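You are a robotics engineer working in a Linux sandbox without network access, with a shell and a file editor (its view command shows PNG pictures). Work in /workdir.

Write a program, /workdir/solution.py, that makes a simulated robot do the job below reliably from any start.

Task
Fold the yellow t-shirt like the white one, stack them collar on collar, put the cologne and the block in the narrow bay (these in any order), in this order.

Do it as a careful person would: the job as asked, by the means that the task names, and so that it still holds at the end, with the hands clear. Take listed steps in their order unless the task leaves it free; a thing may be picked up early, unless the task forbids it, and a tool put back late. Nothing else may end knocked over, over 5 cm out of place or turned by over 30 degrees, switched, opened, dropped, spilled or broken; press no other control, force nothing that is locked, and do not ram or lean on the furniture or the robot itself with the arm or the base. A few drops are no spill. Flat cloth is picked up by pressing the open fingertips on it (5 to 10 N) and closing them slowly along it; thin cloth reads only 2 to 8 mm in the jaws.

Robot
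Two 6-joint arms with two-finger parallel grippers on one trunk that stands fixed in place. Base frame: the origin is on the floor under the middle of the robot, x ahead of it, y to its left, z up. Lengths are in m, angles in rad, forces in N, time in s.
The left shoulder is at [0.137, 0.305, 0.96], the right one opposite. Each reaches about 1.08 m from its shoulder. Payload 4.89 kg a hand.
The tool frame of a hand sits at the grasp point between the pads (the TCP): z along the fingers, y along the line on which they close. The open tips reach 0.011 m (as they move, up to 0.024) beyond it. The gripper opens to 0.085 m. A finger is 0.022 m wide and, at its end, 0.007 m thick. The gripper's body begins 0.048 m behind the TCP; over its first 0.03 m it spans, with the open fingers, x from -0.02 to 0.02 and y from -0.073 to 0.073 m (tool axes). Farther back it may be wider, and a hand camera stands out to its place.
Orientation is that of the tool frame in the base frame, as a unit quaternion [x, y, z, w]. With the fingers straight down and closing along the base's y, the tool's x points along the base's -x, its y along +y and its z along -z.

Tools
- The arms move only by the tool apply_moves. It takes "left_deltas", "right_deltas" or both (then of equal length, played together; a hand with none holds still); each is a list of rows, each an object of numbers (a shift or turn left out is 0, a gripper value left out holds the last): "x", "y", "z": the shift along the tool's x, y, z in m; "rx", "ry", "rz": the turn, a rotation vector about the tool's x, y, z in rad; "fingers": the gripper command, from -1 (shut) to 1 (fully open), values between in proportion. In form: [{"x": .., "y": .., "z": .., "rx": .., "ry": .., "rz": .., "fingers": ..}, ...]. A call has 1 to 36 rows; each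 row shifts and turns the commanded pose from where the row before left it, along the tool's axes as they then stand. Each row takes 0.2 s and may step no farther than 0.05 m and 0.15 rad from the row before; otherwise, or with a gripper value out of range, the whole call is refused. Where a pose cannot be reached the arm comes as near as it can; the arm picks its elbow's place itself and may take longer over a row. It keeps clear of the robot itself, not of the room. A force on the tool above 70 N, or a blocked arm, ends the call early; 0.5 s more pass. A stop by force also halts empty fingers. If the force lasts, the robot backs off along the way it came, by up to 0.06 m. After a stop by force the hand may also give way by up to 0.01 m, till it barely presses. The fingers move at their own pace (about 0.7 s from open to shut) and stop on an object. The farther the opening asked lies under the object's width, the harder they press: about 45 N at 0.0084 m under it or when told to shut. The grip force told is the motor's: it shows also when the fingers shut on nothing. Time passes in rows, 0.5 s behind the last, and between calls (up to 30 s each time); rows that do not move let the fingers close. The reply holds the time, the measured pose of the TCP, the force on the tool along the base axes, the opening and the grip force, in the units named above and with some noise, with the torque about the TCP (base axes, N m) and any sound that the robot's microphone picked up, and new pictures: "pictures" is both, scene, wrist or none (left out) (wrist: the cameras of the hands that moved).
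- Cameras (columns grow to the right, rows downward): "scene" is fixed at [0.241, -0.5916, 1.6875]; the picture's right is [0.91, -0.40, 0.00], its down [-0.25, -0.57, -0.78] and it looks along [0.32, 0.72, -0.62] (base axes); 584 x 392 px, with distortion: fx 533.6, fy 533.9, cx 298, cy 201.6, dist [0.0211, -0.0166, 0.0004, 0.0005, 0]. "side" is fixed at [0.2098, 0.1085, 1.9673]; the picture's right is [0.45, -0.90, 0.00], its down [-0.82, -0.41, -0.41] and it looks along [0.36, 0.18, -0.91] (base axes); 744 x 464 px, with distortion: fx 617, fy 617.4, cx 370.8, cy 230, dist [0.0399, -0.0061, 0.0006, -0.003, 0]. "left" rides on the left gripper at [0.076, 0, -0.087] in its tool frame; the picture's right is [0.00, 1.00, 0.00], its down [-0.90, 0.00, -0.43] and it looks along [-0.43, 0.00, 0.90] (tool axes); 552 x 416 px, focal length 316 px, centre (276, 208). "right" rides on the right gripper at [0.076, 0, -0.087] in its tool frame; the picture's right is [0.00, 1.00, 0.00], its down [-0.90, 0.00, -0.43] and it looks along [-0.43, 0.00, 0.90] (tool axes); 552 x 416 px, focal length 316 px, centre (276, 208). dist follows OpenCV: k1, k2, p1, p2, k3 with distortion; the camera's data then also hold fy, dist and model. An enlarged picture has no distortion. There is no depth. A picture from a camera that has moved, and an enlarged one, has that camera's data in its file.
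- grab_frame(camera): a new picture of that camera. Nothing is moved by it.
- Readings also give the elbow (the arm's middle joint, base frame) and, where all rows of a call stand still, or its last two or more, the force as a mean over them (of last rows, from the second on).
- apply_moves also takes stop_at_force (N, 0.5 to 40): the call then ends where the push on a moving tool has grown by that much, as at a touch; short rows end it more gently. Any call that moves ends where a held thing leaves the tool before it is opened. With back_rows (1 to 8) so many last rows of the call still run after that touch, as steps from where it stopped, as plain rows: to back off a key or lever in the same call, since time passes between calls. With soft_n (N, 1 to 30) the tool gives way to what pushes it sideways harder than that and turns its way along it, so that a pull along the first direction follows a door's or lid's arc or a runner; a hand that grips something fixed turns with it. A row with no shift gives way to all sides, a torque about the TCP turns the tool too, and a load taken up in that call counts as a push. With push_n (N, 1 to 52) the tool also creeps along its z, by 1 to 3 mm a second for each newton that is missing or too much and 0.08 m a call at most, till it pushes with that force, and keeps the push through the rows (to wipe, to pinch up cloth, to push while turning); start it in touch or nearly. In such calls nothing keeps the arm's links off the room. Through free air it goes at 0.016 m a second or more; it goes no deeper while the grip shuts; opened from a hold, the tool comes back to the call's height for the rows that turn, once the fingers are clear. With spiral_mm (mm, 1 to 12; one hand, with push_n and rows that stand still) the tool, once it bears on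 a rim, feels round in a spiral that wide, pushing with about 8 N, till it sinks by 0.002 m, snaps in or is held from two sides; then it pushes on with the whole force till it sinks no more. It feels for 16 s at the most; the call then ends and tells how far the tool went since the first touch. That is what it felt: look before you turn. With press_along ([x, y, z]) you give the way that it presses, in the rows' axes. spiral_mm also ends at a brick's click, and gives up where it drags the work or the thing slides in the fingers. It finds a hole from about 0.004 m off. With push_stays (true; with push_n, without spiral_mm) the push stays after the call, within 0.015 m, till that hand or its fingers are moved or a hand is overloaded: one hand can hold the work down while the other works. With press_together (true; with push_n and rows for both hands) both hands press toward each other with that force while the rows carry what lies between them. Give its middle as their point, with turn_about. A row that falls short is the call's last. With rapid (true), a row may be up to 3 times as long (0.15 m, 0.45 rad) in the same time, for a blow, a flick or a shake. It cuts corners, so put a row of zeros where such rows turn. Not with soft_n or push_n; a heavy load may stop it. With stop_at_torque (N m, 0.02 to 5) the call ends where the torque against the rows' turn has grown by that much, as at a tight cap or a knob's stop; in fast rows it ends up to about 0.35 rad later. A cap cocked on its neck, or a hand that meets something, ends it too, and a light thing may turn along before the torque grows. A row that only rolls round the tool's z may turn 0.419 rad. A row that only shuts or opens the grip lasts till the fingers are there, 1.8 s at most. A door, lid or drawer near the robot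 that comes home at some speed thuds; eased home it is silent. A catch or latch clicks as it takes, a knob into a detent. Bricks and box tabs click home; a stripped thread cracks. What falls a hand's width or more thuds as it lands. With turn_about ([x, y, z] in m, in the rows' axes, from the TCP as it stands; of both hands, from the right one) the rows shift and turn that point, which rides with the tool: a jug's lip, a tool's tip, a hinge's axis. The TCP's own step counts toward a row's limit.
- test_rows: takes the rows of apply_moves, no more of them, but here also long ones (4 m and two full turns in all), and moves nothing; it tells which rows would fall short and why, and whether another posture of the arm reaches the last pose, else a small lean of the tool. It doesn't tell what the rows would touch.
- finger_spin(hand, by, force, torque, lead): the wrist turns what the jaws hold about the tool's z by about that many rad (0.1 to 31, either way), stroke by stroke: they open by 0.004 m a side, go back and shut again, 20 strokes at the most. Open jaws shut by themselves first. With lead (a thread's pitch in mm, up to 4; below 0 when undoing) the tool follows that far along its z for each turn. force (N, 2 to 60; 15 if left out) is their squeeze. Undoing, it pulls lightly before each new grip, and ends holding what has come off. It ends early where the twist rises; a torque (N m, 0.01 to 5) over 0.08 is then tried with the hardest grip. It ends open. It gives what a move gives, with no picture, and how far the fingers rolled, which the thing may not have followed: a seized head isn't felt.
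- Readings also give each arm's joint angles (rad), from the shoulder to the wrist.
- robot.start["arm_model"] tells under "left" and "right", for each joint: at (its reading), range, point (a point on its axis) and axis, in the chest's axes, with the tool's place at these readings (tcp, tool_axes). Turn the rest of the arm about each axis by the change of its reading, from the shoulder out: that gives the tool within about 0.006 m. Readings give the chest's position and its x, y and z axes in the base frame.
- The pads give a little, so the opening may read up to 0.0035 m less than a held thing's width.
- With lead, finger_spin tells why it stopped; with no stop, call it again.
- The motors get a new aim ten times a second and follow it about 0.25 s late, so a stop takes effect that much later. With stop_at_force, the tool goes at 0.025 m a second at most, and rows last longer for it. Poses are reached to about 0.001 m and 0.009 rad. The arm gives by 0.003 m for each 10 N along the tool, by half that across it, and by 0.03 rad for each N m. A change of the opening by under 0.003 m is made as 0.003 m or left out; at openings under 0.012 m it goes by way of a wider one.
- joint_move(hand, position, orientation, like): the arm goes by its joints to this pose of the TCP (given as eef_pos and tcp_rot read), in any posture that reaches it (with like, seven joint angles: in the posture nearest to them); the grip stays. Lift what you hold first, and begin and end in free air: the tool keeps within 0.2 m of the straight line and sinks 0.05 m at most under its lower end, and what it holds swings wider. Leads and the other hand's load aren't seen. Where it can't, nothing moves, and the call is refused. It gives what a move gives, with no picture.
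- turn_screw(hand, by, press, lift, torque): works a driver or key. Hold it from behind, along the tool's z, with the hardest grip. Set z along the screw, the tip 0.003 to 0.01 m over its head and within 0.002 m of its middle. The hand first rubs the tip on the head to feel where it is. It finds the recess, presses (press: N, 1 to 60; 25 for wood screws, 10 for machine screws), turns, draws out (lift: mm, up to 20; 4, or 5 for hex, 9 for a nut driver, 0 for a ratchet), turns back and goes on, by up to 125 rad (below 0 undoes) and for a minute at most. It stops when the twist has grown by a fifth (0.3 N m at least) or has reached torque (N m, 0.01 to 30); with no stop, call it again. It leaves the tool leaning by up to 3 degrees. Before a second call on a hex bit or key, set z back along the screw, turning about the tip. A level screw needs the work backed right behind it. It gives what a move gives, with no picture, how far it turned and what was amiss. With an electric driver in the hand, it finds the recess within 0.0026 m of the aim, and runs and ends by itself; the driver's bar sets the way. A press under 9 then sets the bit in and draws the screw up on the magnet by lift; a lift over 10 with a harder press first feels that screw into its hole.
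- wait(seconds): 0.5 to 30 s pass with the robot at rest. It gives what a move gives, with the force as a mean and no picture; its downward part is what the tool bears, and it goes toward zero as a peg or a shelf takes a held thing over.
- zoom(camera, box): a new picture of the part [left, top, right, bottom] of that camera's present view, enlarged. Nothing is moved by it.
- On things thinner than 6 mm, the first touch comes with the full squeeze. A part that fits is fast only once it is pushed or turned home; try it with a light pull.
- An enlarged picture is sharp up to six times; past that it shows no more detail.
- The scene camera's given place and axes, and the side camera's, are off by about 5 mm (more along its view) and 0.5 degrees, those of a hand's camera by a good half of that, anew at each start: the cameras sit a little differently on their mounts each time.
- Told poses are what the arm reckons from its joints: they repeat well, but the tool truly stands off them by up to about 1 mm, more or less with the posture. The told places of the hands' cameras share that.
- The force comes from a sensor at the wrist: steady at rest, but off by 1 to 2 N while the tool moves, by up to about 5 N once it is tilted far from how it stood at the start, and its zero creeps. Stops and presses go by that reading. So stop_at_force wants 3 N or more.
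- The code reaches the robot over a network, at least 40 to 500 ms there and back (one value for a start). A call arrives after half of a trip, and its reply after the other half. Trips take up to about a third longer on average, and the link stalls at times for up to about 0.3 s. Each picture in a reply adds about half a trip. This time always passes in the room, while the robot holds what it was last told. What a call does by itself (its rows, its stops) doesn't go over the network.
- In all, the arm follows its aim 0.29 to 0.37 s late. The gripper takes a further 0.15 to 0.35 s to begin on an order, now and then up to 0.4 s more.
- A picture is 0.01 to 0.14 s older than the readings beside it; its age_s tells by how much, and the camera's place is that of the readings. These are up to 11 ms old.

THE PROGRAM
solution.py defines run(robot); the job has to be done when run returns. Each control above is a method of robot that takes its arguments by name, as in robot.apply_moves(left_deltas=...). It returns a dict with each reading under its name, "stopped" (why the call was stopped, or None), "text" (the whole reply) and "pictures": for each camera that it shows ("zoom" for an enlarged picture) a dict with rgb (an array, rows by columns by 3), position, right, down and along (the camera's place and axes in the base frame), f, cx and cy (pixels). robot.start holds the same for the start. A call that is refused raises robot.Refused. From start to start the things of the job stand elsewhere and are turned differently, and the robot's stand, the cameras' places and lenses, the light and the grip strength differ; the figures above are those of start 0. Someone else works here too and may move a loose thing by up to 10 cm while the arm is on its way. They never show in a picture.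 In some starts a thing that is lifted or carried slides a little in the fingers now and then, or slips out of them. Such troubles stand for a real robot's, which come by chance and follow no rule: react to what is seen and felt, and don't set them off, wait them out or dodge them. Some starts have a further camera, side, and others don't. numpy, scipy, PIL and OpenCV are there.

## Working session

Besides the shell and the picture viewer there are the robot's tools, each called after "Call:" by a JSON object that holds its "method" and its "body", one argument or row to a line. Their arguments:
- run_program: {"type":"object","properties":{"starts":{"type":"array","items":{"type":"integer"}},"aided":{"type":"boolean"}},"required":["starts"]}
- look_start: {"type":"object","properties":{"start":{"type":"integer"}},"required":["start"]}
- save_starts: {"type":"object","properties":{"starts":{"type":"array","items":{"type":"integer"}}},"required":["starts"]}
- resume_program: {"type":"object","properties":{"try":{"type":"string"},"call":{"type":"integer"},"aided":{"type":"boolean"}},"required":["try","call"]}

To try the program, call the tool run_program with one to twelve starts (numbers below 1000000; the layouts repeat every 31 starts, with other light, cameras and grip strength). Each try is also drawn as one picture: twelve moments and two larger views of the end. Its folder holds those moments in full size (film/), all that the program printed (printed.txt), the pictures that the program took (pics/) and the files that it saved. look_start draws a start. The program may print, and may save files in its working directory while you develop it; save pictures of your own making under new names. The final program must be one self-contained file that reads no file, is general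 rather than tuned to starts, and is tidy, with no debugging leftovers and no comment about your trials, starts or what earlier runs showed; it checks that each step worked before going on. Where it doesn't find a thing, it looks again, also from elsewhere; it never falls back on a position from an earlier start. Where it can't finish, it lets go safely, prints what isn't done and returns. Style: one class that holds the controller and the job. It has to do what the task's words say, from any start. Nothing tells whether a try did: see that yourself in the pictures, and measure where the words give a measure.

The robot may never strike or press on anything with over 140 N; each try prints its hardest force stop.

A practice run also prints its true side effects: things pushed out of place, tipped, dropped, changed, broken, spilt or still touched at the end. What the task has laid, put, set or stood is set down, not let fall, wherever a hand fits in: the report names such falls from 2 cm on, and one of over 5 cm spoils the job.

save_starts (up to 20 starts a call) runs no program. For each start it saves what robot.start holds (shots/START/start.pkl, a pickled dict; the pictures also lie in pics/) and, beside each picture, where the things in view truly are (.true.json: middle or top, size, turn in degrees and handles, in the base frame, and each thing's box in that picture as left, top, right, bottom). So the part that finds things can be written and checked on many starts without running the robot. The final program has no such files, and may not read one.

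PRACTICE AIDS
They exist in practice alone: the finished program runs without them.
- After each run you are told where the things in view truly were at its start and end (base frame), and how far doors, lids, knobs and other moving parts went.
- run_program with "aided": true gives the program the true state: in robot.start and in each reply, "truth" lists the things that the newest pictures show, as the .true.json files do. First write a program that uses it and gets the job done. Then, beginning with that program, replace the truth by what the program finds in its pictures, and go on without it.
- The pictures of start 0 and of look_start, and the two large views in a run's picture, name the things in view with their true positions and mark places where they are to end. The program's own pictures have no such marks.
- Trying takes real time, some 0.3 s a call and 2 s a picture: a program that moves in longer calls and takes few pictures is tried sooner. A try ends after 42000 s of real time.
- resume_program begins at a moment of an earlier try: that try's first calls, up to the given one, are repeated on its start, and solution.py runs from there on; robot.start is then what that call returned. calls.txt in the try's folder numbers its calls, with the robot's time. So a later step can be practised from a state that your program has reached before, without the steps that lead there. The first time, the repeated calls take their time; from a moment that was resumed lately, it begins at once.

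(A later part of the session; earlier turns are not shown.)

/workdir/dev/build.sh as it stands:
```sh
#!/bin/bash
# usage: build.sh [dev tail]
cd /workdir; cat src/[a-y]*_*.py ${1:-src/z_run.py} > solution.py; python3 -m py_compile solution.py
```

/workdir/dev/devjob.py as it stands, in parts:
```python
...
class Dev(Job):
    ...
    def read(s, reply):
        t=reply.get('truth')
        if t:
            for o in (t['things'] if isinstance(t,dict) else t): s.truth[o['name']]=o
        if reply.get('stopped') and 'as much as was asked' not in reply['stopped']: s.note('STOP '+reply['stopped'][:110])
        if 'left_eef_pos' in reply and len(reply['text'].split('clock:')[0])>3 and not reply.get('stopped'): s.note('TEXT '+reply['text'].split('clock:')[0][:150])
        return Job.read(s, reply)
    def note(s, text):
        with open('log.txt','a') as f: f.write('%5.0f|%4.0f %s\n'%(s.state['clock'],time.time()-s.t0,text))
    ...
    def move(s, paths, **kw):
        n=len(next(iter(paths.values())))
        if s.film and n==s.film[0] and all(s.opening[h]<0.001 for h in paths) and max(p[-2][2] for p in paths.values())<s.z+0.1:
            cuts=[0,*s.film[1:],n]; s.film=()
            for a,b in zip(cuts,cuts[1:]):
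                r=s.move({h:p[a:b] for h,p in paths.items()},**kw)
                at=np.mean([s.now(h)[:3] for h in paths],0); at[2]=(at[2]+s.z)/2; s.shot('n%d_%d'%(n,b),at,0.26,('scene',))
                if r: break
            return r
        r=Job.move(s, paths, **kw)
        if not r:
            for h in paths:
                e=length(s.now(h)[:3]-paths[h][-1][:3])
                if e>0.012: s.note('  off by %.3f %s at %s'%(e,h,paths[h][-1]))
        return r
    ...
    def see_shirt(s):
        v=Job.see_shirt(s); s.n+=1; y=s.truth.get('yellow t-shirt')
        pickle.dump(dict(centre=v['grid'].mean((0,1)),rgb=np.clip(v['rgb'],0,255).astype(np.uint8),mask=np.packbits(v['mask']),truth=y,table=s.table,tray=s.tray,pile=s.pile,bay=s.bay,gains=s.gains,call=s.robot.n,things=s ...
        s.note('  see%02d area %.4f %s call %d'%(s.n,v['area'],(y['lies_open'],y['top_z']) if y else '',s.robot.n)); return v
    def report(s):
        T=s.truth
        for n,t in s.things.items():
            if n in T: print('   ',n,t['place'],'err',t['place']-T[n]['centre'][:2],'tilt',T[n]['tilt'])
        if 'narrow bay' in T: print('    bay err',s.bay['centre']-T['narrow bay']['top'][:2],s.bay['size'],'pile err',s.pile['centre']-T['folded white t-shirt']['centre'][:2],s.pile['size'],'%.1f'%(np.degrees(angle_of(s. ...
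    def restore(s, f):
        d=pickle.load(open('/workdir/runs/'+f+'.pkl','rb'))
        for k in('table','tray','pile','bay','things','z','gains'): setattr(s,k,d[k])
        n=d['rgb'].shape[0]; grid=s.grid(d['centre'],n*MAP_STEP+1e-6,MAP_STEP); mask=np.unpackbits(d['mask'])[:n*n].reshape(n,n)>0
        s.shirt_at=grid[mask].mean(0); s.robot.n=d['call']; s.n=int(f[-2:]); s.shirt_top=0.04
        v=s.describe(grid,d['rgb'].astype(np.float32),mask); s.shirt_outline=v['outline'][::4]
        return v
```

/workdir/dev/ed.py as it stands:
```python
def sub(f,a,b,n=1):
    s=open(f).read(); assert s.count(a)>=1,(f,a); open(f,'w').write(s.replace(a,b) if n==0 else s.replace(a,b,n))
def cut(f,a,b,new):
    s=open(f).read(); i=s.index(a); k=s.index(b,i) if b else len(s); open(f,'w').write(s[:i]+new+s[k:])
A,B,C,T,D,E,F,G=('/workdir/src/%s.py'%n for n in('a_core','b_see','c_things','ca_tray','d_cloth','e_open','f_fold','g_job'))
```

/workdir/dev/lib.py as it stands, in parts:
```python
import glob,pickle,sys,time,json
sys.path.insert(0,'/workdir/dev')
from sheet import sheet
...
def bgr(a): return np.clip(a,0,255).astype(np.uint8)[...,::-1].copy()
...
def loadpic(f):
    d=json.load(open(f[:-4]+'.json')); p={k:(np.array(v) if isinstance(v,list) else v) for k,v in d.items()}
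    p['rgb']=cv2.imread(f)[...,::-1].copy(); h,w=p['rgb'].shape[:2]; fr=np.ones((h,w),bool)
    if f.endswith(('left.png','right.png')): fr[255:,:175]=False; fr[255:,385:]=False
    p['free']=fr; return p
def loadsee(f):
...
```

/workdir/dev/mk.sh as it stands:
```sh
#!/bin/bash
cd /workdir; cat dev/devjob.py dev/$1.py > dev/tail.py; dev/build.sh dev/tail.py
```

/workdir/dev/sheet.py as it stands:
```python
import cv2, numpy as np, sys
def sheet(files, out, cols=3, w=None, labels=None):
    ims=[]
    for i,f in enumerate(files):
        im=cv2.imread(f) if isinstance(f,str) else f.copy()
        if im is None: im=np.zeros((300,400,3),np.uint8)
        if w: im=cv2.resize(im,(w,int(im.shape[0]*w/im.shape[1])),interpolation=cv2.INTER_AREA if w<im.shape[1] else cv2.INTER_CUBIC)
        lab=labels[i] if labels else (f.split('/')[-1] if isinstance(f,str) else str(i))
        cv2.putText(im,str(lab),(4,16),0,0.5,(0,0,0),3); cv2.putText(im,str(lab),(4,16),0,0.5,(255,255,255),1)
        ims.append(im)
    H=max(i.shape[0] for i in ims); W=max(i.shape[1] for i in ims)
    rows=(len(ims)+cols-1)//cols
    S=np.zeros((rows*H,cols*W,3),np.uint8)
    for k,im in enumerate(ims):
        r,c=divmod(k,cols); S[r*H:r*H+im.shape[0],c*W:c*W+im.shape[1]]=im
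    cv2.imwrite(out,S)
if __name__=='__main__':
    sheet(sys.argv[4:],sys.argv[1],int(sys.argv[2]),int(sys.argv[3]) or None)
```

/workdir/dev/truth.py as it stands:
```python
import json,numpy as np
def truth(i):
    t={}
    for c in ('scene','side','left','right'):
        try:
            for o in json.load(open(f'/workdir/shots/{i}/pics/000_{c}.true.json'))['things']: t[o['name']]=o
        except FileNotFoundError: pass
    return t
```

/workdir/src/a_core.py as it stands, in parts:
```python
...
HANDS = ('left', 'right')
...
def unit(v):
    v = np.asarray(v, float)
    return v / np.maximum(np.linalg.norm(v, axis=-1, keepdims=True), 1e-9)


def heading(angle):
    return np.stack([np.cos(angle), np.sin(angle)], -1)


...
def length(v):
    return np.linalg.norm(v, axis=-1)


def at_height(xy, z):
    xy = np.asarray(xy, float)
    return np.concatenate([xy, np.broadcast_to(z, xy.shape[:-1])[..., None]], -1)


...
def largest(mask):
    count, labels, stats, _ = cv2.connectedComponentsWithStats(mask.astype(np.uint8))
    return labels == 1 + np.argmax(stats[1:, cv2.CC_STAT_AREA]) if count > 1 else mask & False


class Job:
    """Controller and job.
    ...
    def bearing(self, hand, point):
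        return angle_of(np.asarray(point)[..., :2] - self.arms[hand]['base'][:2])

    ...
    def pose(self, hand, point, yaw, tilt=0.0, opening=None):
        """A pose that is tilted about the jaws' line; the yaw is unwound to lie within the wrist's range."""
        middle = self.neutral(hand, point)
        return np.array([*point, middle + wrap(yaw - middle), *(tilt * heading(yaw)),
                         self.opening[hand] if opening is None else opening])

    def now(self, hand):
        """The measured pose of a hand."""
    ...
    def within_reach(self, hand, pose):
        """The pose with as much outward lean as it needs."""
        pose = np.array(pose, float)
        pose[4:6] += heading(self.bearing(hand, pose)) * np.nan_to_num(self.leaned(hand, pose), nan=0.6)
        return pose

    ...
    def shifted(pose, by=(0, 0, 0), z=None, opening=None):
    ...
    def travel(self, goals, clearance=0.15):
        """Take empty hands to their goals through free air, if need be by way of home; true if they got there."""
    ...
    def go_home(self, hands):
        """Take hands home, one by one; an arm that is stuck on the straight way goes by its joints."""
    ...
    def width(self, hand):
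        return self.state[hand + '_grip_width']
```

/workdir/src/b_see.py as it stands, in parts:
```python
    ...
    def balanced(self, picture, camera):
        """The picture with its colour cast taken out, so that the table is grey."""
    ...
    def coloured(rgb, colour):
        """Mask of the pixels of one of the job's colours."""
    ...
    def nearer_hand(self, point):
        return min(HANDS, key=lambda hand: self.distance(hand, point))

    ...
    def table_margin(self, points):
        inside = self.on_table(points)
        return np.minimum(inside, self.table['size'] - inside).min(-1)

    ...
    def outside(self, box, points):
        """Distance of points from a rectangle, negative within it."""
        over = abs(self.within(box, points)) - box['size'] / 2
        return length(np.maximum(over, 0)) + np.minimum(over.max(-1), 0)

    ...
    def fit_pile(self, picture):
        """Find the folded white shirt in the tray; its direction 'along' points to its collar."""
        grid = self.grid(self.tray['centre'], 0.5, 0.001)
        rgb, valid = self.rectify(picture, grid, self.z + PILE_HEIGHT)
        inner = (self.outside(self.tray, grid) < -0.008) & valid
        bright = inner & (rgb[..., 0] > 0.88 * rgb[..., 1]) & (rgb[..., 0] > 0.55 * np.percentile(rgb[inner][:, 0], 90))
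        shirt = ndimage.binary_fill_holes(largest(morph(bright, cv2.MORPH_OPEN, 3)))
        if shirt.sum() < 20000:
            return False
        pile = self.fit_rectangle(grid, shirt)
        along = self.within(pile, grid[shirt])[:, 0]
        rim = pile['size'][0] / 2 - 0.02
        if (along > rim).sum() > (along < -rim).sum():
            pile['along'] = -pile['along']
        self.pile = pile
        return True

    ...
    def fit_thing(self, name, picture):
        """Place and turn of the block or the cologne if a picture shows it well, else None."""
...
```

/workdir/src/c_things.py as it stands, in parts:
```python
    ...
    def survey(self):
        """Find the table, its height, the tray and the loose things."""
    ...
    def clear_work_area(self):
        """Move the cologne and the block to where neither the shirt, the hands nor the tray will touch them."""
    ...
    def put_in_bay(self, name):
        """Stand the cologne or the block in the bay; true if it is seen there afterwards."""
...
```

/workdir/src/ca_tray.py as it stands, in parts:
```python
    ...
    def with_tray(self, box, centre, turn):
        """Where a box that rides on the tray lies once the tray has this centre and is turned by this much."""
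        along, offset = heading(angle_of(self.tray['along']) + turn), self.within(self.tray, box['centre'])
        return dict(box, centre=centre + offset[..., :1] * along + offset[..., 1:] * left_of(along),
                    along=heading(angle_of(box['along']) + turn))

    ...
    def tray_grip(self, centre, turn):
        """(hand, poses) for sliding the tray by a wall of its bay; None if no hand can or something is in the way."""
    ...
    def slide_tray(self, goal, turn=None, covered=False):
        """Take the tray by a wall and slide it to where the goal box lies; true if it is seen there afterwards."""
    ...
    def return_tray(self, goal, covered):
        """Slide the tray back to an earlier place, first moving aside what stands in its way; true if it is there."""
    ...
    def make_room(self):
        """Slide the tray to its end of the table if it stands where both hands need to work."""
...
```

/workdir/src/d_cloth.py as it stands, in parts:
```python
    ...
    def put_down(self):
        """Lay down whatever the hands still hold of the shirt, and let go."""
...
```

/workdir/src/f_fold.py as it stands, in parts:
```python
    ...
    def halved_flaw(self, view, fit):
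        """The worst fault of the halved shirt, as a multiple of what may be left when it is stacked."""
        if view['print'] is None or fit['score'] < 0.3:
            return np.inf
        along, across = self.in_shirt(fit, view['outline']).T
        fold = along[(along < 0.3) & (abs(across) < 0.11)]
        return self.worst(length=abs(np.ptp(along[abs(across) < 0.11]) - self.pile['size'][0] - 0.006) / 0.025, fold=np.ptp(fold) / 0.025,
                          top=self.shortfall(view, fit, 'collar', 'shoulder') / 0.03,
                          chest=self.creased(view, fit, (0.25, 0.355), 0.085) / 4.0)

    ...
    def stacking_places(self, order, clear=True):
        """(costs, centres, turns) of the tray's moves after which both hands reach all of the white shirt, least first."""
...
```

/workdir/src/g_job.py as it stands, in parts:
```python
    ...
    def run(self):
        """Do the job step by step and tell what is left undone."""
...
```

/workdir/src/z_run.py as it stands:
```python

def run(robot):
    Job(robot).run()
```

View /workdir/view/a.png

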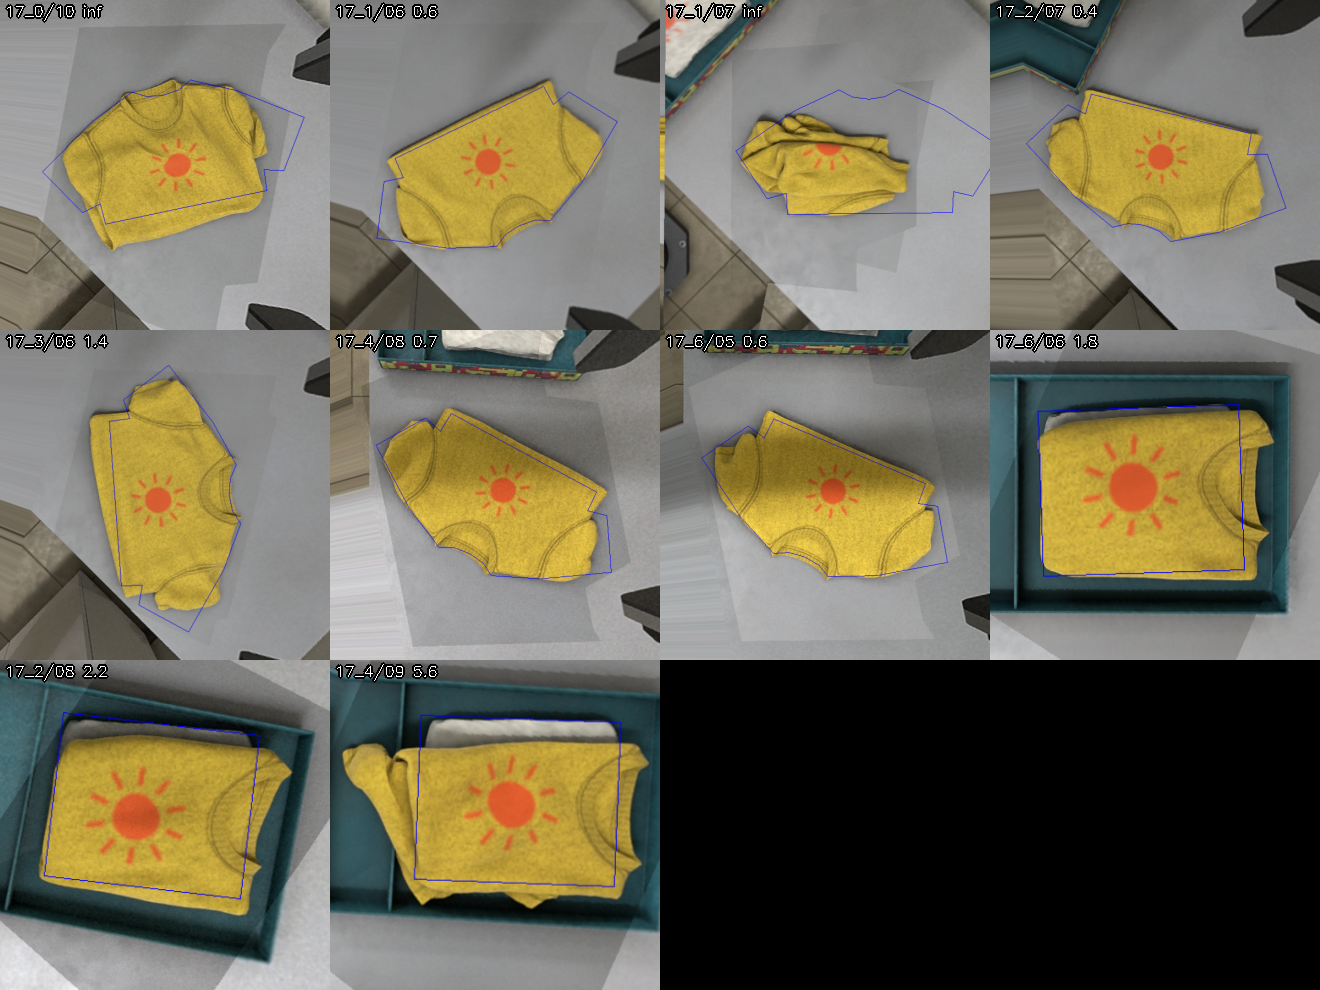

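```bash
cd /workdir/dev; cat > /tmp/p4.py <<'E'
import sys; sys.path.insert(0,'/workdir/dev')
from ed import *
sub(B,"        self.pile = pile\n        return True","        self.pile = dict(pile, size=pile['size'] + 0.008)     # its rounded rim is too dark to be seen\n        return True")
sub(F," - self.pile['size'][0] - 0.006) / 0.025"," - self.pile['size'][0]) / 0.025")
J='/workdir/dev/devjob.py'
sub(J,"s.note('STOP '+reply['stopped'][:110])","s.note('STOP '+reply['stopped'][:130]+' w %.0f %.0f'%(1000*reply['left_grip_width'],1000*reply['right_grip_width']))")
sub(J,"        if not r:\n            for h in paths:","        if r=='a hand fell short': s.note('FELL SHORT '+' '.join('%s now %s want %s'%(h,s.now(h),np.array(paths[h][-1])) for h in paths))\n        if not r:\n            for h in paths:")
sub(J,"z=s.z,clock=s.state['clock'])","z=s.z,clock=s.state['clock'],shape=s.shape,holds=s.holds,moves=s.moves,tray_home=s.tray_home,tray_aside=s.tray_aside,tray_drawn=s.tray_drawn)")
sub(J,"(s.n,v['area'],","(s.n,v['mask'].sum()*1e-6,")
sub(J,"s.robot.n=d['call']; s.n=int(f[-2:]); s.shirt_top=0.04","s.robot.n=d['call']; s.n=int(f[-2:])\n        for k in('shape','holds','moves','tray_home','tray_aside','tray_drawn'): setattr(s,k,d.get(k,getattr(s,k)))")
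sub(J,"    def report(s):","""    def put_down(s):
        s.note('  widths %.1f %.1f z %.2f %.2f'%(1000*s.width('left'),1000*s.width('right'),s.now('left')[2]-s.z,s.now('right')[2]-s.z)); s.film=(); Job.put_down(s)
    def worst(s,**f):
        s.note('  '+s.shape+': '+' '.join('%s %.2f'%kv for kv in f.items())); return max(f.values())
    def fit_pattern(s,v,shape='flat'):
        F=Job.fit_pattern(s,v,shape); s.note('  fit %s %.2f %s'%(shape,F['score'],'P' if v['print'] is not None else 'u' if v['face_up'] else '-')); return F
    def find_thing(s,name,*a):
        Job.find_thing(s,name,*a); t=s.things[name]; T=s.truth.get(name)
        s.note('  %s at %s %s q%.2f'%(name,t['place'],'LYING %.2f'%t['yaw'] if t['lying'] else '',t['quality'])+(' err %s tilt %s'%((t['place']-T['centre'][:2]),T.get('tilt')) if T else ''))
    def report(s):""")
open('/workdir/dev/e14.py','w').write('''def run(robot):
    import os; S=int(os.getcwd().split('start')[-1])
    j=Dev(robot); j.survey(); j.see_shirt(); j.make_room(); j.clear_work_area(); j.note('cleared')
    if S%2:
        t=j.things['cologne']['place']; h=j.nearer_hand(t); d=heading(S*1.3)
        if j.table_margin(t+0.1*d)<0.05 or j.outside(j.tray,t+0.1*d)<0.05: d=unit(j.table['corner']+j.table['size']/2@j.table['axes']-t)
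        p=j.within_reach(h,j.pose(h,at_height(t-0.04*d,j.z+0.072),j.bearing(h,t),opening=0.0))
        j.travel({h:p}); j.move({h:[j.shifted(p,0.075*d)]},speed=0.2); j.move({h:[j.shifted(j.now(h),[0,0,0.1])]}); j.note('knocked')
        j.find_thing('cologne'); j.clear_work_area()
    j.see_shirt()
    c,ce,tu=j.stacking_places(1 if S%4<2 else -1)
    for k in range(min(len(c),1500)):
        if k==0 and not tu[0] and not length(ce[0]-j.tray['centre']): j.note('no slide needed'); break
        if j.tray_grip(ce[k],tu[k]):
            j.note('slide %.2f %.2f'%(length(ce[k]-j.tray['centre']),tu[k])); j.note('slid %s'%j.slide_tray(j.with_tray(j.tray,ce[k],tu[k]),tu[k])); break
    j.note('back %s'%j.return_tray(j.tray_home,False))
    for name in ('cologne','block'): j.note('in bay %s %s'%(name,j.put_in_bay(name)))
    j.go_home(HANDS)
''')
E
python3 /tmp/p4.py; ./mk.sh e14
```

```text
(no output)
```

Call:
{"method": "run_program", "body": {
  "starts": [1,3,9,11,4,15],
  "aided": true
}}

```text
start 1: the program crashed; ended at 234 s after 101 calls; force stops 0; side effects: none; picture: runs/018_start1/film.png
truly, at the start (base frame, m): yellow t-shirt middle [0.727, 0.442, 0.766], its own corners (two of the hem, then the upper outer ends) [[0.744, 0.45, 0.741], [0.68, 0.468, 0.741], [0.639, 0.478, 0.745], [0.826, 0.436, 0.741]], the middle of its top edge [0.647, 0.525, 0.741], 24% lying open; cologne middle [0.762, 0.131, 0.785], turned -74.0 degrees; narrow bay top [0.327, 0.565, 0.744], turned 47.0 degrees; block middle [0.852, 0.305, 0.76], turned 10.0 degrees; toy car middle [0.544, -0.559, 0.831], turned -126.0 degrees; folded white t-shirt middle [0.448, 0.695, 0.754], turned -43.0 degrees; teal gift tray middle [0.423, 0.667, 0.757], turned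 -43.0 degrees; box lid middle [0.389, -0.714, 0.897], turned -135.0 degrees; ball of jute twine middle [0.7, -0.403, 0.837], turned -117.0 degrees; gift box middle [0.389, -0.714, 0.848], turned -135.0 degrees
truly, at the end (base frame, m): yellow t-shirt middle [0.727, 0.442, 0.766], its own corners (two of the hem, then the upper outer ends) [[0.744, 0.45, 0.741], [0.68, 0.468, 0.741], [0.639, 0.478, 0.745], [0.826, 0.436, 0.741]], the middle of its top edge [0.647, 0.525, 0.741], 24% lying open; cologne middle [0.362, 0.533, 0.789], turned -143.0 degrees; narrow bay top [0.327, 0.565, 0.744], turned 47.0 degrees; block middle [0.682, 0.868, 0.76], turned 47.0 degrees; toy car middle [0.544, -0.559, 0.831], turned -126.0 degrees; box lid middle [0.389, -0.714, 0.897], turned -135.0 degrees; ball of jute twine middle [0.7, -0.403, 0.837], turned -117.0 degrees; gift box middle [0.389, -0.714, 0.848], turned -135.0 degrees; folded white t-shirt middle [0.448, 0.695, 0.754], turned -43.0 degrees
Traceback (most recent call last):
  File "solution.py", line 2091, in run
    for name in ('cologne','block'): j.note('in bay %s %s'%(name,j.put_in_bay(name)))
                                                                 ~~~~~~~~~~~~^^^^^^
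  File "solution.py", line 1090, in put_in_bay
    self.carry(name, goals[min(plans)[1]], True)
    ~~~~~~~~~~^^^^^^^^^^^^^^^^^^^^^^^^^^^^^^^^^^
  File "solution.py", line 971, in carry
    self.find_thing(name)
    ~~~~~~~~~~~~~~~^^^^^^
  File "solution.py", line 2060, in find_thing
    Job.find_thing(s,name,*a); t=s.things[name]; T=s.truth.get(name)
    ~~~~~~~~~~~~~~^^^^^^^^^^^
  File "solution.py", line 834, in find_thing
    raise Failed('the %s was not found' % name)
<run_path>.Failed: the cologne was not found

start 3: the program crashed; ended at 204 s after 78 calls; force stops 0; side effects: none; picture: runs/018_start3/film.png
truly, at the start (base frame, m): yellow t-shirt middle [0.656, 0.36, 0.766], its own corners (two of the hem, then the upper outer ends) [[0.675, 0.364, 0.741], [0.615, 0.394, 0.741], [0.577, 0.413, 0.745], [0.751, 0.334, 0.741]], the middle of its top edge [0.594, 0.457, 0.741], 24% lying open; cologne middle [0.712, 0.202, 0.785], turned 88.0 degrees; narrow bay top [0.32, 0.626, 0.744], turned 39.0 degrees; block middle [0.86, 0.076, 0.76], turned 57.0 degrees; toy car middle [0.58, -0.594, 0.831], turned -126.0 degrees; teal gift tray middle [0.429, 0.713, 0.757], turned -51.0 degrees; folded white t-shirt middle [0.458, 0.737, 0.754], turned -51.0 degrees; ball of jute twine middle [0.735, -0.439, 0.837], turned -117.0 degrees; box lid middle [0.424, -0.75, 0.897], turned -135.0 degrees; gift box middle [0.424, -0.75, 0.848], turned -135.0 degrees
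truly, at the end (base frame, m): yellow t-shirt middle [0.656, 0.36, 0.766], its own corners (two of the hem, then the upper outer ends) [[0.675, 0.364, 0.741], [0.615, 0.394, 0.741], [0.577, 0.413, 0.745], [0.751, 0.334, 0.741]], the middle of its top edge [0.594, 0.457, 0.741], 24% lying open; cologne middle [0.352, 0.587, 0.789], turned -169.0 degrees; narrow bay top [0.32, 0.626, 0.744], turned 39.0 degrees; block middle [0.788, 0.815, 0.76], turned 128.0 degrees; toy car middle [0.58, -0.594, 0.831], turned -126.0 degrees; box lid middle [0.424, -0.75, 0.897], turned -135.0 degrees; folded white t-shirt middle [0.458, 0.737, 0.754], turned -51.0 degrees; ball of jute twine middle [0.735, -0.439, 0.837], turned -117.0 degrees; gift box middle [0.424, -0.75, 0.848], turned -135.0 degrees; teal gift tray middle [0.429, 0.713, 0.757], turned -51.0 degrees
Traceback (most recent call last):
  File "solution.py", line 2091, in run
    for name in ('cologne','block'): j.note('in bay %s %s'%(name,j.put_in_bay(name)))
                                                                 ~~~~~~~~~~~~^^^^^^
  File "solution.py", line 1090, in put_in_bay
    self.carry(name, goals[min(plans)[1]], True)
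    ~~~~~~~~~~^^^^^^^^^^^^^^^^^^^^^^^^^^^^^^^^^^
  File "solution.py", line 971, in carry
    self.find_thing(name)
    ~~~~~~~~~~~~~~~^^^^^^
  File "solution.py", line 2060, in find_thing
    Job.find_thing(s,name,*a); t=s.things[name]; T=s.truth.get(name)
    ~~~~~~~~~~~~~~^^^^^^^^^^^
  File "solution.py", line 834, in find_thing
    raise Failed('the %s was not found' % name)
<run_path>.Failed: the cologne was not found

start 9: the program ran to its end; ended at 341 s after 137 calls; force stops 0; side effects: none; picture: runs/018_start9/film.png
truly, at the start (base frame, m): yellow t-shirt middle [0.839, -0.382, 0.766], its own corners (two of the hem, then the upper outer ends) [[0.858, -0.378, 0.741], [0.798, -0.347, 0.741], [0.76, -0.329, 0.745], [0.934, -0.408, 0.741]], the middle of its top edge [0.777, -0.285, 0.741], 24% lying open; cologne middle [1.01, -0.535, 0.785], turned -94.0 degrees; narrow bay top [0.462, -0.187, 0.744], turned 52.0 degrees; block middle [0.901, -0.519, 0.76], turned -46.0 degrees; folded white t-shirt middle [0.57, -0.046, 0.754], turned -38.0 degrees; teal gift tray middle [0.547, -0.075, 0.757], turned -38.0 degrees
truly, at the end (base frame, m): yellow t-shirt middle [0.839, -0.382, 0.766], its own corners (two of the hem, then the upper outer ends) [[0.858, -0.378, 0.741], [0.798, -0.347, 0.741], [0.76, -0.329, 0.745], [0.934, -0.408, 0.741]], the middle of its top edge [0.777, -0.285, 0.741], 24% lying open; cologne middle [1.01, -0.758, 0.758], turned -148.0 degrees; narrow bay top [0.462, -0.187, 0.744], turned 52.0 degrees; block middle [0.423, -0.154, 0.764], turned 52.0 degrees

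start 11: the program ran to its end; ended at 333 s after 120 calls; force stops 0; side effects: cologne was let fall 4 cm into its place; picture: runs/018_start11/film.png
truly, at the start (base frame, m): yellow t-shirt middle [0.842, -0.241, 0.766], its own corners (two of the hem, then the upper outer ends) [[0.861, -0.239, 0.741], [0.806, -0.201, 0.741], [0.771, -0.178, 0.745], [0.933, -0.279, 0.741]], the middle of its top edge [0.793, -0.137, 0.741], 24% lying open; cologne middle [0.953, -0.435, 0.785], turned 93.0 degrees; narrow bay top [0.584, -0.085, 0.744], turned 55.0 degrees; block middle [1.069, -0.543, 0.76], turned -117.0 degrees; teal gift tray middle [0.664, 0.03, 0.757], turned -35.0 degrees; folded white t-shirt middle [0.685, 0.061, 0.754], turned -35.0 degrees
truly, at the end (base frame, m): yellow t-shirt middle [0.842, -0.241, 0.766], its own corners (two of the hem, then the upper outer ends) [[0.861, -0.239, 0.741], [0.806, -0.201, 0.741], [0.771, -0.178, 0.745], [0.933, -0.279, 0.741]], the middle of its top edge [0.793, -0.137, 0.741], 24% lying open; cologne middle [0.543, -0.038, 0.789], turned 160.0 degrees; narrow bay top [0.583, -0.082, 0.744], turned 54.0 degrees; block middle [0.624, -0.107, 0.764], turned -36.0 degrees

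start 4: the program crashed; ended at 145 s after 62 calls; force stops 0; side effects: none; picture: runs/018_start4/film.png
truly, at the start (base frame, m): yellow t-shirt middle [0.735, -0.361, 0.766], its own corners (two of the hem, then the upper outer ends) [[0.753, -0.366, 0.741], [0.713, -0.312, 0.741], [0.688, -0.279, 0.745], [0.808, -0.427, 0.741]], the middle of its top edge [0.722, -0.247, 0.741], 24% lying open; cologne middle [0.953, -0.48, 0.785], turned 9.0 degrees; narrow bay top [0.639, 0.096, 0.744], turned -4.0 degrees; block middle [0.678, -0.736, 0.76], turned -150.0 degrees; teal gift tray middle [0.779, 0.087, 0.757], turned -94.0 degrees; folded white t-shirt middle [0.817, 0.085, 0.754], turned -94.0 degrees
truly, at the end (base frame, m): yellow t-shirt middle [0.735, -0.361, 0.766], its own corners (two of the hem, then the upper outer ends) [[0.753, -0.366, 0.741], [0.713, -0.312, 0.741], [0.688, -0.279, 0.745], [0.808, -0.427, 0.741]], the middle of its top edge [0.722, -0.247, 0.741], 24% lying open; cologne middle [0.637, 0.147, 0.789], turned 20.0 degrees; narrow bay top [0.639, 0.096, 0.744], turned -4.0 degrees; block middle [0.678, -0.736, 0.76], turned -150.0 degrees; folded white t-shirt middle [0.817, 0.085, 0.754], turned -94.0 degrees; teal gift tray middle [0.779, 0.087, 0.757], turned -94.0 degrees
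Traceback (most recent call last):
  File "solution.py", line 2091, in run
    for name in ('cologne','block'): j.note('in bay %s %s'%(name,j.put_in_bay(name)))
                                                                 ~~~~~~~~~~~~^^^^^^
  File "solution.py", line 1090, in put_in_bay
    self.carry(name, goals[min(plans)[1]], True)
    ~~~~~~~~~~^^^^^^^^^^^^^^^^^^^^^^^^^^^^^^^^^^
  File "solution.py", line 971, in carry
    self.find_thing(name)
    ~~~~~~~~~~~~~~~^^^^^^
  File "solution.py", line 2060, in find_thing
    Job.find_thing(s,name,*a); t=s.things[name]; T=s.truth.get(name)
    ~~~~~~~~~~~~~~^^^^^^^^^^^
  File "solution.py", line 834, in find_thing
    raise Failed('the %s was not found' % name)
<run_path>.Failed: the cologne was not found

start 15: the program crashed; ended at 186 s after 78 calls; force stops 0; side effects: cologne was let fall 3 cm into its place; picture: runs/018_start15/film.png
truly, at the start (base frame, m): yellow t-shirt middle [0.822, -0.236, 0.766], its own corners (two of the hem, then the upper outer ends) [[0.841, -0.24, 0.741], [0.8, -0.188, 0.741], [0.773, -0.155, 0.745], [0.897, -0.3, 0.741]], the middle of its top edge [0.807, -0.122, 0.741], 24% lying open; cologne middle [0.714, -0.401, 0.785], turned -139.0 degrees; narrow bay top [0.809, 0.116, 0.744], turned 6.0 degrees; block middle [0.95, -0.442, 0.76], turned -77.0 degrees
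truly, at the end (base frame, m): yellow t-shirt middle [0.822, -0.236, 0.766], its own corners (two of the hem, then the upper outer ends) [[0.841, -0.24, 0.741], [0.8, -0.188, 0.741], [0.773, -0.155, 0.745], [0.897, -0.3, 0.741]], the middle of its top edge [0.807, -0.122, 0.741], 24% lying open; cologne middle [0.763, 0.302, 0.758], turned 100.0 degrees; narrow bay top [0.809, 0.116, 0.744], turned 6.0 degrees; block middle [0.676, 0.324, 0.76], turned -44.0 degrees; folded white t-shirt middle [0.985, 0.136, 0.754], turned -84.0 degrees; teal gift tray middle [0.948, 0.131, 0.757], turned -84.0 degrees
Traceback (most recent call last):
  File "solution.py", line 2077, in run
    j=Dev(robot); j.survey(); j.see_shirt(); j.make_room(); j.clear_work_area(); j.note('cleared')
                                                            ~~~~~~~~~~~~~~~~~^^
  File "solution.py", line 1062, in clear_work_area
    self.park_things(busy)
    ~~~~~~~~~~~~~~~~^^^^^^
  File "solution.py", line 1048, in park_things
    self.park(name, busy)
    ~~~~~~~~~^^^^^^^^^^^^
  File "solution.py", line 1037, in park
    self.carry(name, goal)
    ~~~~~~~~~~^^^^^^^^^^^^
  File "solution.py", line 971, in carry
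    self.find_thing(name)
    ~~~~~~~~~~~~~~~^^^^^^
  File "solution.py", line 2060, in find_thing
    Job.find_thing(s,name,*a); t=s.things[name]; T=s.truth.get(name)
    ~~~~~~~~~~~~~~^^^^^^^^^^^
  File "solution.py", line 834, in find_thing
    raise Failed('the %s was not found' % name)
<run_path>.Failed: the cologne was not found
```

```bash
cd /workdir; for s in 1 3 9 11 4 15; do echo "== $s"; cat runs/018_start$s/log.txt | cut -c1-190; done
```

```text
== 1
   18|  12 the table is 0.740 m high
   22|  16   cologne at [0.762 0.132]  q0.98 err [-0.     0.001] tilt 0
   22|  16   block at [0.849 0.307]  q0.83 err [-0.003  0.002] tilt 0
   25|  19   see01 area 0.0346 (0.24, 0.813) call 12
   25|  50 moving the cologne aside
   67|  79   cologne at [0.761 0.786]  q0.99 err [-0.001  0.   ] tilt 0
   67|  79 moving the block aside
   98| 102   block at [0.678 0.868]  q0.88 err [-0.004 -0.   ] tilt 0
   98| 102 cleared
  104| 105 knocked
  108| 109   cologne at [0.764 0.741] LYING 4.79 q0.96 err [-0.003  0.012] tilt 90
  108| 114 moving the cologne aside
  125| 129 STOP stopped in row 20 (left hand): the held thing left the tool; the commanded pose is now the measured one w 24 85
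  138| 134   cologne at [0.741 0.73 ] LYING -2.46 q0.96 err [0.007 0.007] tilt 90
  138| 134 moving the cologne aside
  165| 154   cologne at [0.743 0.761]  q0.98 err [-0.002 -0.001] tilt 0
  168| 157   see02 area 0.0346 (0.24, 0.813) call 69
  168| 158 back True
  172| 160   cologne at [0.743 0.762]  q0.98 err [-0.002 -0.   ] tilt 0
  175| 164 putting the cologne into the bay
== 3
   18|  12 the table is 0.740 m high
   22|  16   cologne at [0.712 0.203]  q0.97 err [-0.     0.001] tilt 0
   22|  16   block at [0.859 0.077]  q0.88 err [-0.001  0.001] tilt 0
   26|  20   see01 area 0.0352 (0.24, 0.813) call 12
   26|  51 moving the block aside
   68|  76   block at [0.787 0.814]  q0.94 err [-0.001 -0.001] tilt 0
   68|  77 moving the cologne aside
  103| 104   cologne at [0.708 0.893]  q0.98 err [ 0.    -0.001] tilt 0
  103| 104 cleared
  110| 108 knocked
  113| 110   cologne at [0.72  0.849]  q0.97 err [ 0.    -0.001] tilt 0
  129| 133   see02 area 0.0352 (0.24, 0.813) call 44
  129| 133 back True
  135| 136   cologne at [0.719 0.85 ]  q0.99 err [-0.001 -0.   ] tilt 0
  138| 140 putting the cologne into the bay
== 9
   18|  13 the table is 0.740 m high
   23|  16   cologne at [ 1.015 -0.535]  q1.00 err [ 0.005 -0.   ] tilt 0
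   23|  16   block at [ 0.904 -0.519]  q0.89 err [ 0.003 -0.   ] tilt 0
   25|  20   see01 area 0.0349 (0.24, 0.813) call 12
   25|  59 moving the cologne aside
   65|  83   cologne at [ 0.982 -0.712]  q0.99 err [ 0.005 -0.   ] tilt 0
   65|  83 moving the block aside
  100| 108   block at [0.735 0.223]  q0.90 err [-0.003 -0.001] tilt 0
  100| 108 cleared
  107| 113 knocked
  110| 115   cologne at [ 0.982 -0.727]  q0.63 err [-0.024  0.032] tilt 90
  123| 133   see02 area 0.0349 (0.24, 0.813) call 44
  123| 134 no slide needed
  123| 134 back True
  128| 137   cologne at [ 0.983 -0.728]  q0.63 err [-0.023  0.031] tilt 90
  132| 143 putting the cologne into the bay
  154| 157   cologne at [ 0.983 -0.728]  q0.65 err [-0.024  0.031] tilt 90
  159| 163 putting the cologne into the bay
  181| 176   cologne at [ 0.983 -0.729]  q0.64 err [-0.025  0.03 ] tilt 90
  186| 181 putting the cologne into the bay
  211| 198   cologne at [ 0.983 -0.715]  q0.78 err [-0.026  0.045] tilt 90
  215| 202 putting the cologne into the bay
  240| 218   cologne at [ 0.982 -0.714]  q0.82 err [-0.027  0.045] tilt 90
  244| 223 putting the cologne into the bay
  269| 238   cologne at [ 0.982 -0.712]  q0.85 err [-0.027  0.047] tilt 90
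  272| 243 putting the cologne into the bay
  296| 257   cologne at [ 0.987 -0.727]  q0.63 err [-0.023  0.031] tilt 90
  296| 257 in bay cologne False
  299| 259   block at [0.734 0.222]  q0.88 err [-0.004 -0.002] tilt 0
  304| 262 putting the block into the bay
  336| 285   block at [ 0.425 -0.152]  q0.87 err [0.002 0.002] tilt 0
  336| 285 in bay block True
== 11
   18|  12 the table is 0.740 m high
   22|  16   cologne at [ 0.949 -0.434]  q0.97 err [-0.004  0.001] tilt 0
   22|  16   block at [ 1.067 -0.542]  q0.84 err [-0.002  0.001] tilt 0
   27|  21   see01 area 0.0354 (0.24, 0.813) call 12
   44|  65 sliding the tray
   65|  90 moving the cologne aside
  109| 120 FELL SHORT right now [ 0.813  0.299  0.944 -2.12   0.455  0.626  0.085] want [ 0.42  -0.42   1.04   0.     0.     0.     0.085]
  117| 125   cologne at [0.826 0.322]  q1.00 err [ 0.    -0.001] tilt 0
  117| 125 cleared
  123| 129 knocked
  129| 133   cologne at [0.84  0.278] LYING 5.05 q0.97 err [-0.005  0.011] tilt 90
  129| 143 moving the cologne aside
  167| 168   cologne at [0.762 0.322]  q1.00 err [-0.    -0.001] tilt 0
  171| 172   see02 area 0.0353 (0.24, 0.813) call 57
  171| 173 slide 0.07 -1.05
  176| 176 sliding the tray
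  201| 193 slid True
  204| 195 sliding the tray
  227| 212 back True
  230| 214   cologne at [0.762 0.321]  q0.98 err [ 0.    -0.002] tilt 0
  234| 219 putting the cologne into the bay
  258| 236 FELL SHORT left now [ 0.542 -0.038  0.823  0.922 -0.005 -0.007  0.024] want [ 0.542 -0.05   0.789  0.942  0.     0.     0.024]
  260| 238 FELL SHORT left now [ 0.542 -0.038  0.823  0.922 -0.005 -0.007  0.024] want [ 0.542 -0.038  0.703  0.922 -0.005 -0.007  0.024]
  263| 240 FELL SHORT left now [ 0.542 -0.038  0.825  0.922 -0.005 -0.007  0.048] want [ 0.542 -0.038  0.89   0.922 -0.005 -0.007  0.048]
  264| 241 FELL SHORT left now [ 0.542 -0.038  0.825  0.922 -0.005 -0.007  0.085] want [0.42  0.42  1.04  0.    0.    0.    0.085]
  267| 242 FELL SHORT right now [ 0.56  -0.114  0.89   2.53   0.004 -0.001  0.085] want [ 0.574 -0.013  1.062  0.67  -0.235 -0.186  0.085]
  268| 243 FELL SHORT right now [ 0.56  -0.114  0.891  2.53   0.004 -0.001  0.085] want [ 0.42  -0.42   1.04   0.     0.     0.     0.085]
  279| 249   cologne at [ 0.538 -0.038]  q0.72 err [-0.005 -0.   ] tilt 0
  279| 249 in bay cologne True
  284| 252   block at [ 1.066 -0.541]  q0.86 err [-0.003  0.002] tilt 0
  290| 256 putting the block into the bay
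  327| 282   block at [ 0.62  -0.107]  q0.86 err [-0.004  0.   ] tilt 0
  327| 282 in bay block True
== 4
   17|  12 the table is 0.741 m high
   20|  15   cologne at [ 0.955 -0.478]  q0.97 err [0.002 0.002] tilt 0
   20|  15   block at [ 0.681 -0.732]  q0.82 err [0.003 0.004] tilt 0
   24|  20   see01 area 0.0341 (0.24, 0.813) call 12
   24|  58 moving the cologne aside
   62|  81   cologne at [ 0.948 -0.718]  q0.98 err [0.003 0.001] tilt 0
   62|  81 cleared
   66|  84   see02 area 0.0341 (0.24, 0.813) call 26
   66|  85 no slide needed
   66|  85 back True
   70|  87   cologne at [ 0.948 -0.718]  q0.98 err [0.003 0.001] tilt 0
   74|  92 putting the cologne into the bay
== 15
   17|  11 the table is 0.741 m high
   20|  14   cologne at [ 0.713 -0.398]  q0.90 err [-0.001  0.003] tilt 0
   20|  14   block at [ 0.946 -0.439]  q0.83 err [-0.004  0.003] tilt 0
   24|  18   see01 area 0.0352 (0.24, 0.813) call 12
   24|  62 moving the block aside
   79|  97   block at [0.675 0.327]  q0.91 err [-0.001  0.003] tilt 0
   79|  98 moving the cologne aside
  100| 117 STOP stopped in row 16 (right hand): the held thing left the tool; the commanded pose is now the measured one w 85 23
  108| 119   off by 0.028 right at [0.794 0.322 0.891 0.63  0.52  0.381 0.048]
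  109| 119 FELL SHORT right now [0.795 0.322 0.863 0.63  0.503 0.365 0.085] want [ 0.42  -0.42   1.041  0.     0.     0.     0.085]
  127| 131   cologne at [0.831 0.337] LYING 0.55 q0.97 err [-0.011 -0.006] tilt 90
  127| 131 moving the cologne aside
  147| 147   off by 0.021 left at [ 0.794  0.302  0.789  0.978 -0.598 -0.888  0.024]
```

```bash
cd /workdir/dev; cat > t_pic.py <<'E'
from lib import *
# usage: t_pic.py px cols run:firstIndex:count ...
ims=[];labs=[]
for a in sys.argv[3:]:
    r,k,n=a.split(':'); fs=[f for f in sorted(glob.glob('/workdir/runs/%s/pics/*.png'%r))]
    k=int(k); sel=fs[k:][:int(n)]
    for f in sel:
        im=cv2.imread(f); w=int(sys.argv[1]); ims.append(cv2.resize(im,(w,int(w*416/552)),interpolation=cv2.INTER_AREA)); labs.append(r[1:].replace('start','')+' '+f.split('/')[-1][:-4])
sheet(ims,'/workdir/view/a.png',int(sys.argv[2]),labels=labs)
E
ls ../runs/018_start4/pics | grep png | tail -14 | tr '\n' ' '; python3 t_pic.py 440 3 018_start4:-9:3 018_start1:-9:1 018_start3:-9:1 018_start15:-9:1 018_start9:14:3
```

```text
034_zoom.png 036_right.png 039_left.png 042_right.png 057_left.png 061_right.png 063_right.png 066_right.png 068_right.png 071_left.png 073_right.png 075_right.png 078_right.png 080_left.png 
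```

View /workdir/view/a.png

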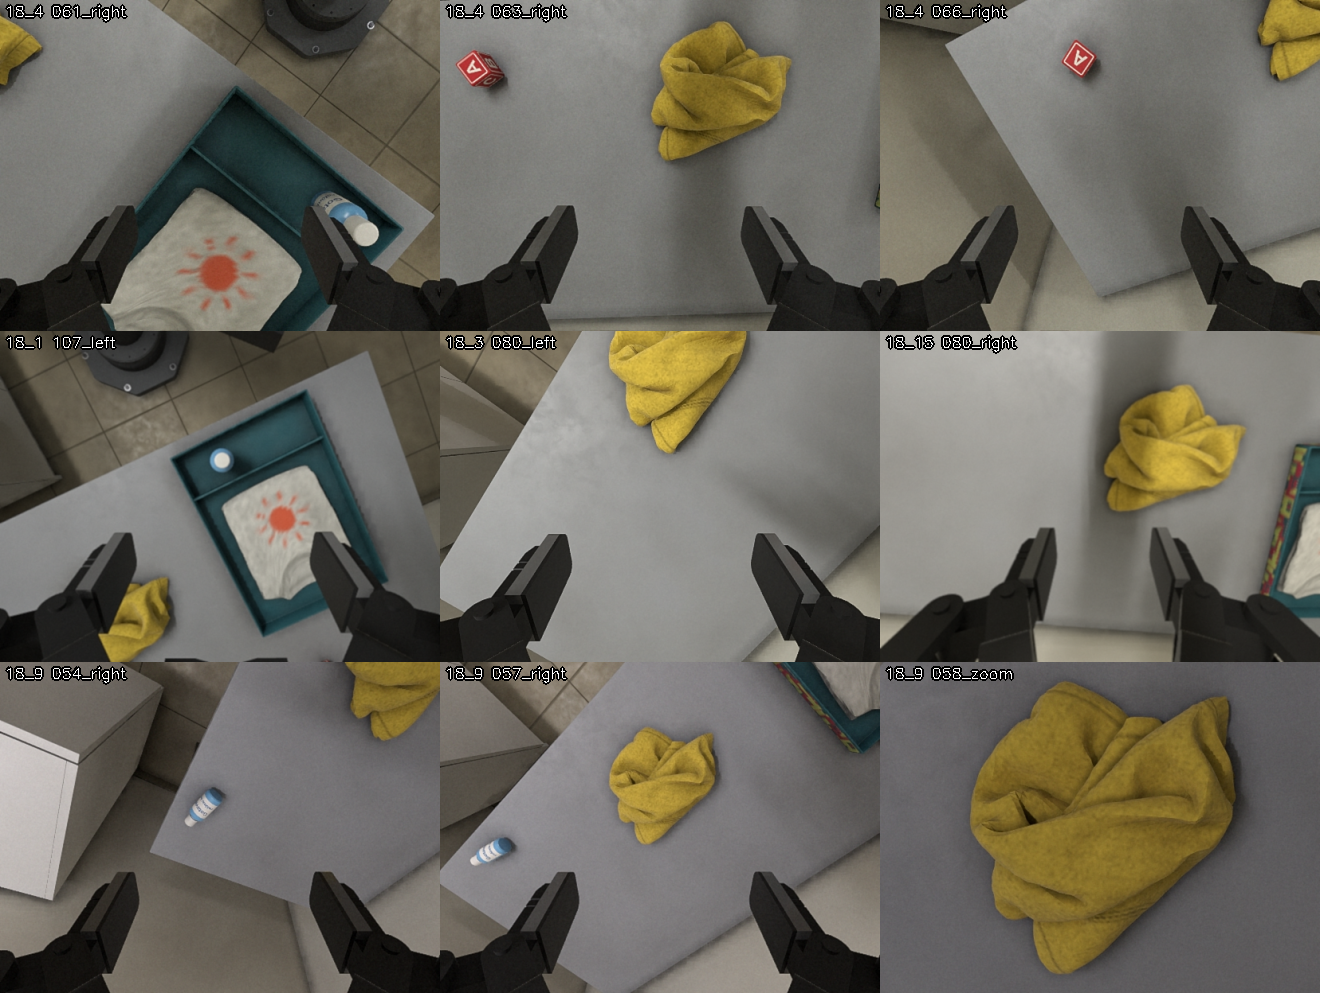

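```bash
cd /workdir/dev; cat t_things.py; cat > t_blue.py <<'E'
from lib import *
ims=[];labs=[]
for a in sys.argv[1:]:
    r,n=a.split('/'); see=sorted(glob.glob('/workdir/runs/%s/see*.pkl'%r))[-1]; j,v,d=loadsee(see); p=loadpic(glob.glob('/workdir/runs/%s/pics/%s_*.png'%(r,n))[0]); j.gains=d['gains']
    p=j.balanced(p,'x'); m=j.coloured(p['rgb'],'blue'); c=np.argwhere(largest(m&(p['rgb'][...,2]>110))).mean(0).astype(int)
    sl=np.s_[max(c[0]-55,0):c[0]+55,max(c[1]-55,0):c[1]+55]; im=bgr(p['rgb'])[sl]; im2=im.copy(); im2[m[sl]]=(0,0,255)
    ims+= [cv2.resize(i,(220,220),interpolation=cv2.INTER_CUBIC) for i in (im,im2)]; labs+=[a[1:].replace('start',''),'']
    px=p['rgb'][m]; teal=p['rgb'][j.coloured(p['rgb'],'teal')]
    print(a,j.fit_thing('cologne',p),'blue',np.median(p['rgb'][sl][m[sl]&(p['rgb'][sl][...,2]>100)],0),'teal',np.percentile(teal,[50,99],0).ravel() if len(teal) else '')
sheet(ims,'/workdir/view/a.png',6,labels=labs)
E
ls ../runs/018_start{1,3,15}/pics | grep png | tr '\n' ' '; python3 t_blue.py 018_start4/057 018_start4/061 018_start1/107 018_start9/054 018_start9/057
```

```text
from lib import *
# classification of the cologne in all hand pictures of some runs
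import os
for R in sys.argv[1:]:
  for R in sorted(glob.glob('/workdir/runs/'+R)):
    j,v,d=loadsee(R+'/see01.pkl'); j.bay=d['bay']; out=[]
    for f in sorted(glob.glob(R+'/pics/*.png')):
        if not f.endswith(('left.png','right.png')) or '/000_' in f: continue
        p=loadpic(f); p=j.balanced(p,'x'); a=j.fit_thing('cologne',p); b=j.fit_thing('block',p)
        if a: out.append('%s %s%.2f %s%s'%(os.path.basename(f)[:3],'L' if a['lying'] else 'S',a['quality'],(a['place']*1000).astype(int),' y%.0f'%np.degrees(wrap(a['yaw'])) if a['lying'] else ''))
        if b: out.append('B%s'%(b['place']*1000).astype(int))
    print(R[-12:],' | '.join(out))
000_left.png 000_right.png 000_scene.png 000_side.png 002_left.png 005_left.png 006_scene.png 011_left.png 014_left.png 015_zoom.png 018_left.png 031_left.png 034_left.png 048_left.png 054_left.png 056_left.png 059_left.png 069_left.png 071_left.png 074_left.png 085_left.png 088_left.png 089_zoom.png 091_left.png 093_left.png 096_left.png 107_left.png 110_left.png 112_left.png 114_left.png 116_left.png 119_left.png 121_left.png 123_left.png 125_left.png 000_left.png 000_right.png 000_scene.png 000_side.png 002_right.png 005_left.png 006_scene.png 011_right.png 014_right.png 015_zoom.png 018_right.png 033_left.png 036_right.png 051_left.png 053_right.png 056_right.png 058_right.png 060_left.png 063_left.png 076_left.png 078_left.png 080_right.png 082_right.png 085_right.png 087_left.png 090_right.png 092_right.png 094_right.png 097_left.png 099_left.png 000_left.png 000_right.png 000_scene.png 000_side.png 002_left.png 005_left.png 006_scene.png 011_left.png 014_left.png 015_zoom.png 018_left.png 031_left.png 034_left.png 048_left.png 054_left.png 057_left.png 058_zoom.png 060_left.png 063_left.png 065_left.png 078_left.png 080_left.png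 082_left.png 085_left.png 087_left.png 089_left.png 092_left.png 094_left.png 096_left.png 098_left.png 018_start4/057 {'quality': np.float64(0.7267937686703089), 'place': array([ 0.639, -0.011]), 'yaw': np.float64(3.342468522032272), 'lying': True} blue [ 89.224 124.914 149.093] teal [33.707 55.517 60.044 65.431 90.216 96.681]
018_start4/061 None blue [ 86.087 125.667 154.274] teal [ 25.727  43.538  44.954  67.286  99.94  123.623]
018_start1/107 None blue [ 94.754 134.777 161.934] teal [36.097 60.675 65.175 61.164 87.531 94.253]
018_start9/054 {'quality': np.float32(0.625417), 'place': array([ 0.982, -0.727]), 'yaw': 0.0, 'lying': False} blue [ 97.852 135.994 162.523] teal [ 56.833  82.205 103.696  94.225 133.284 162.852]
018_start9/057 {'quality': np.float32(0.81181616), 'place': array([ 0.979, -0.713]), 'yaw': 0.0, 'lying': False} blue [101.901 140.899 162.562] teal [ 25.723  45.615  48.868  64.326  92.243 114.691]
```

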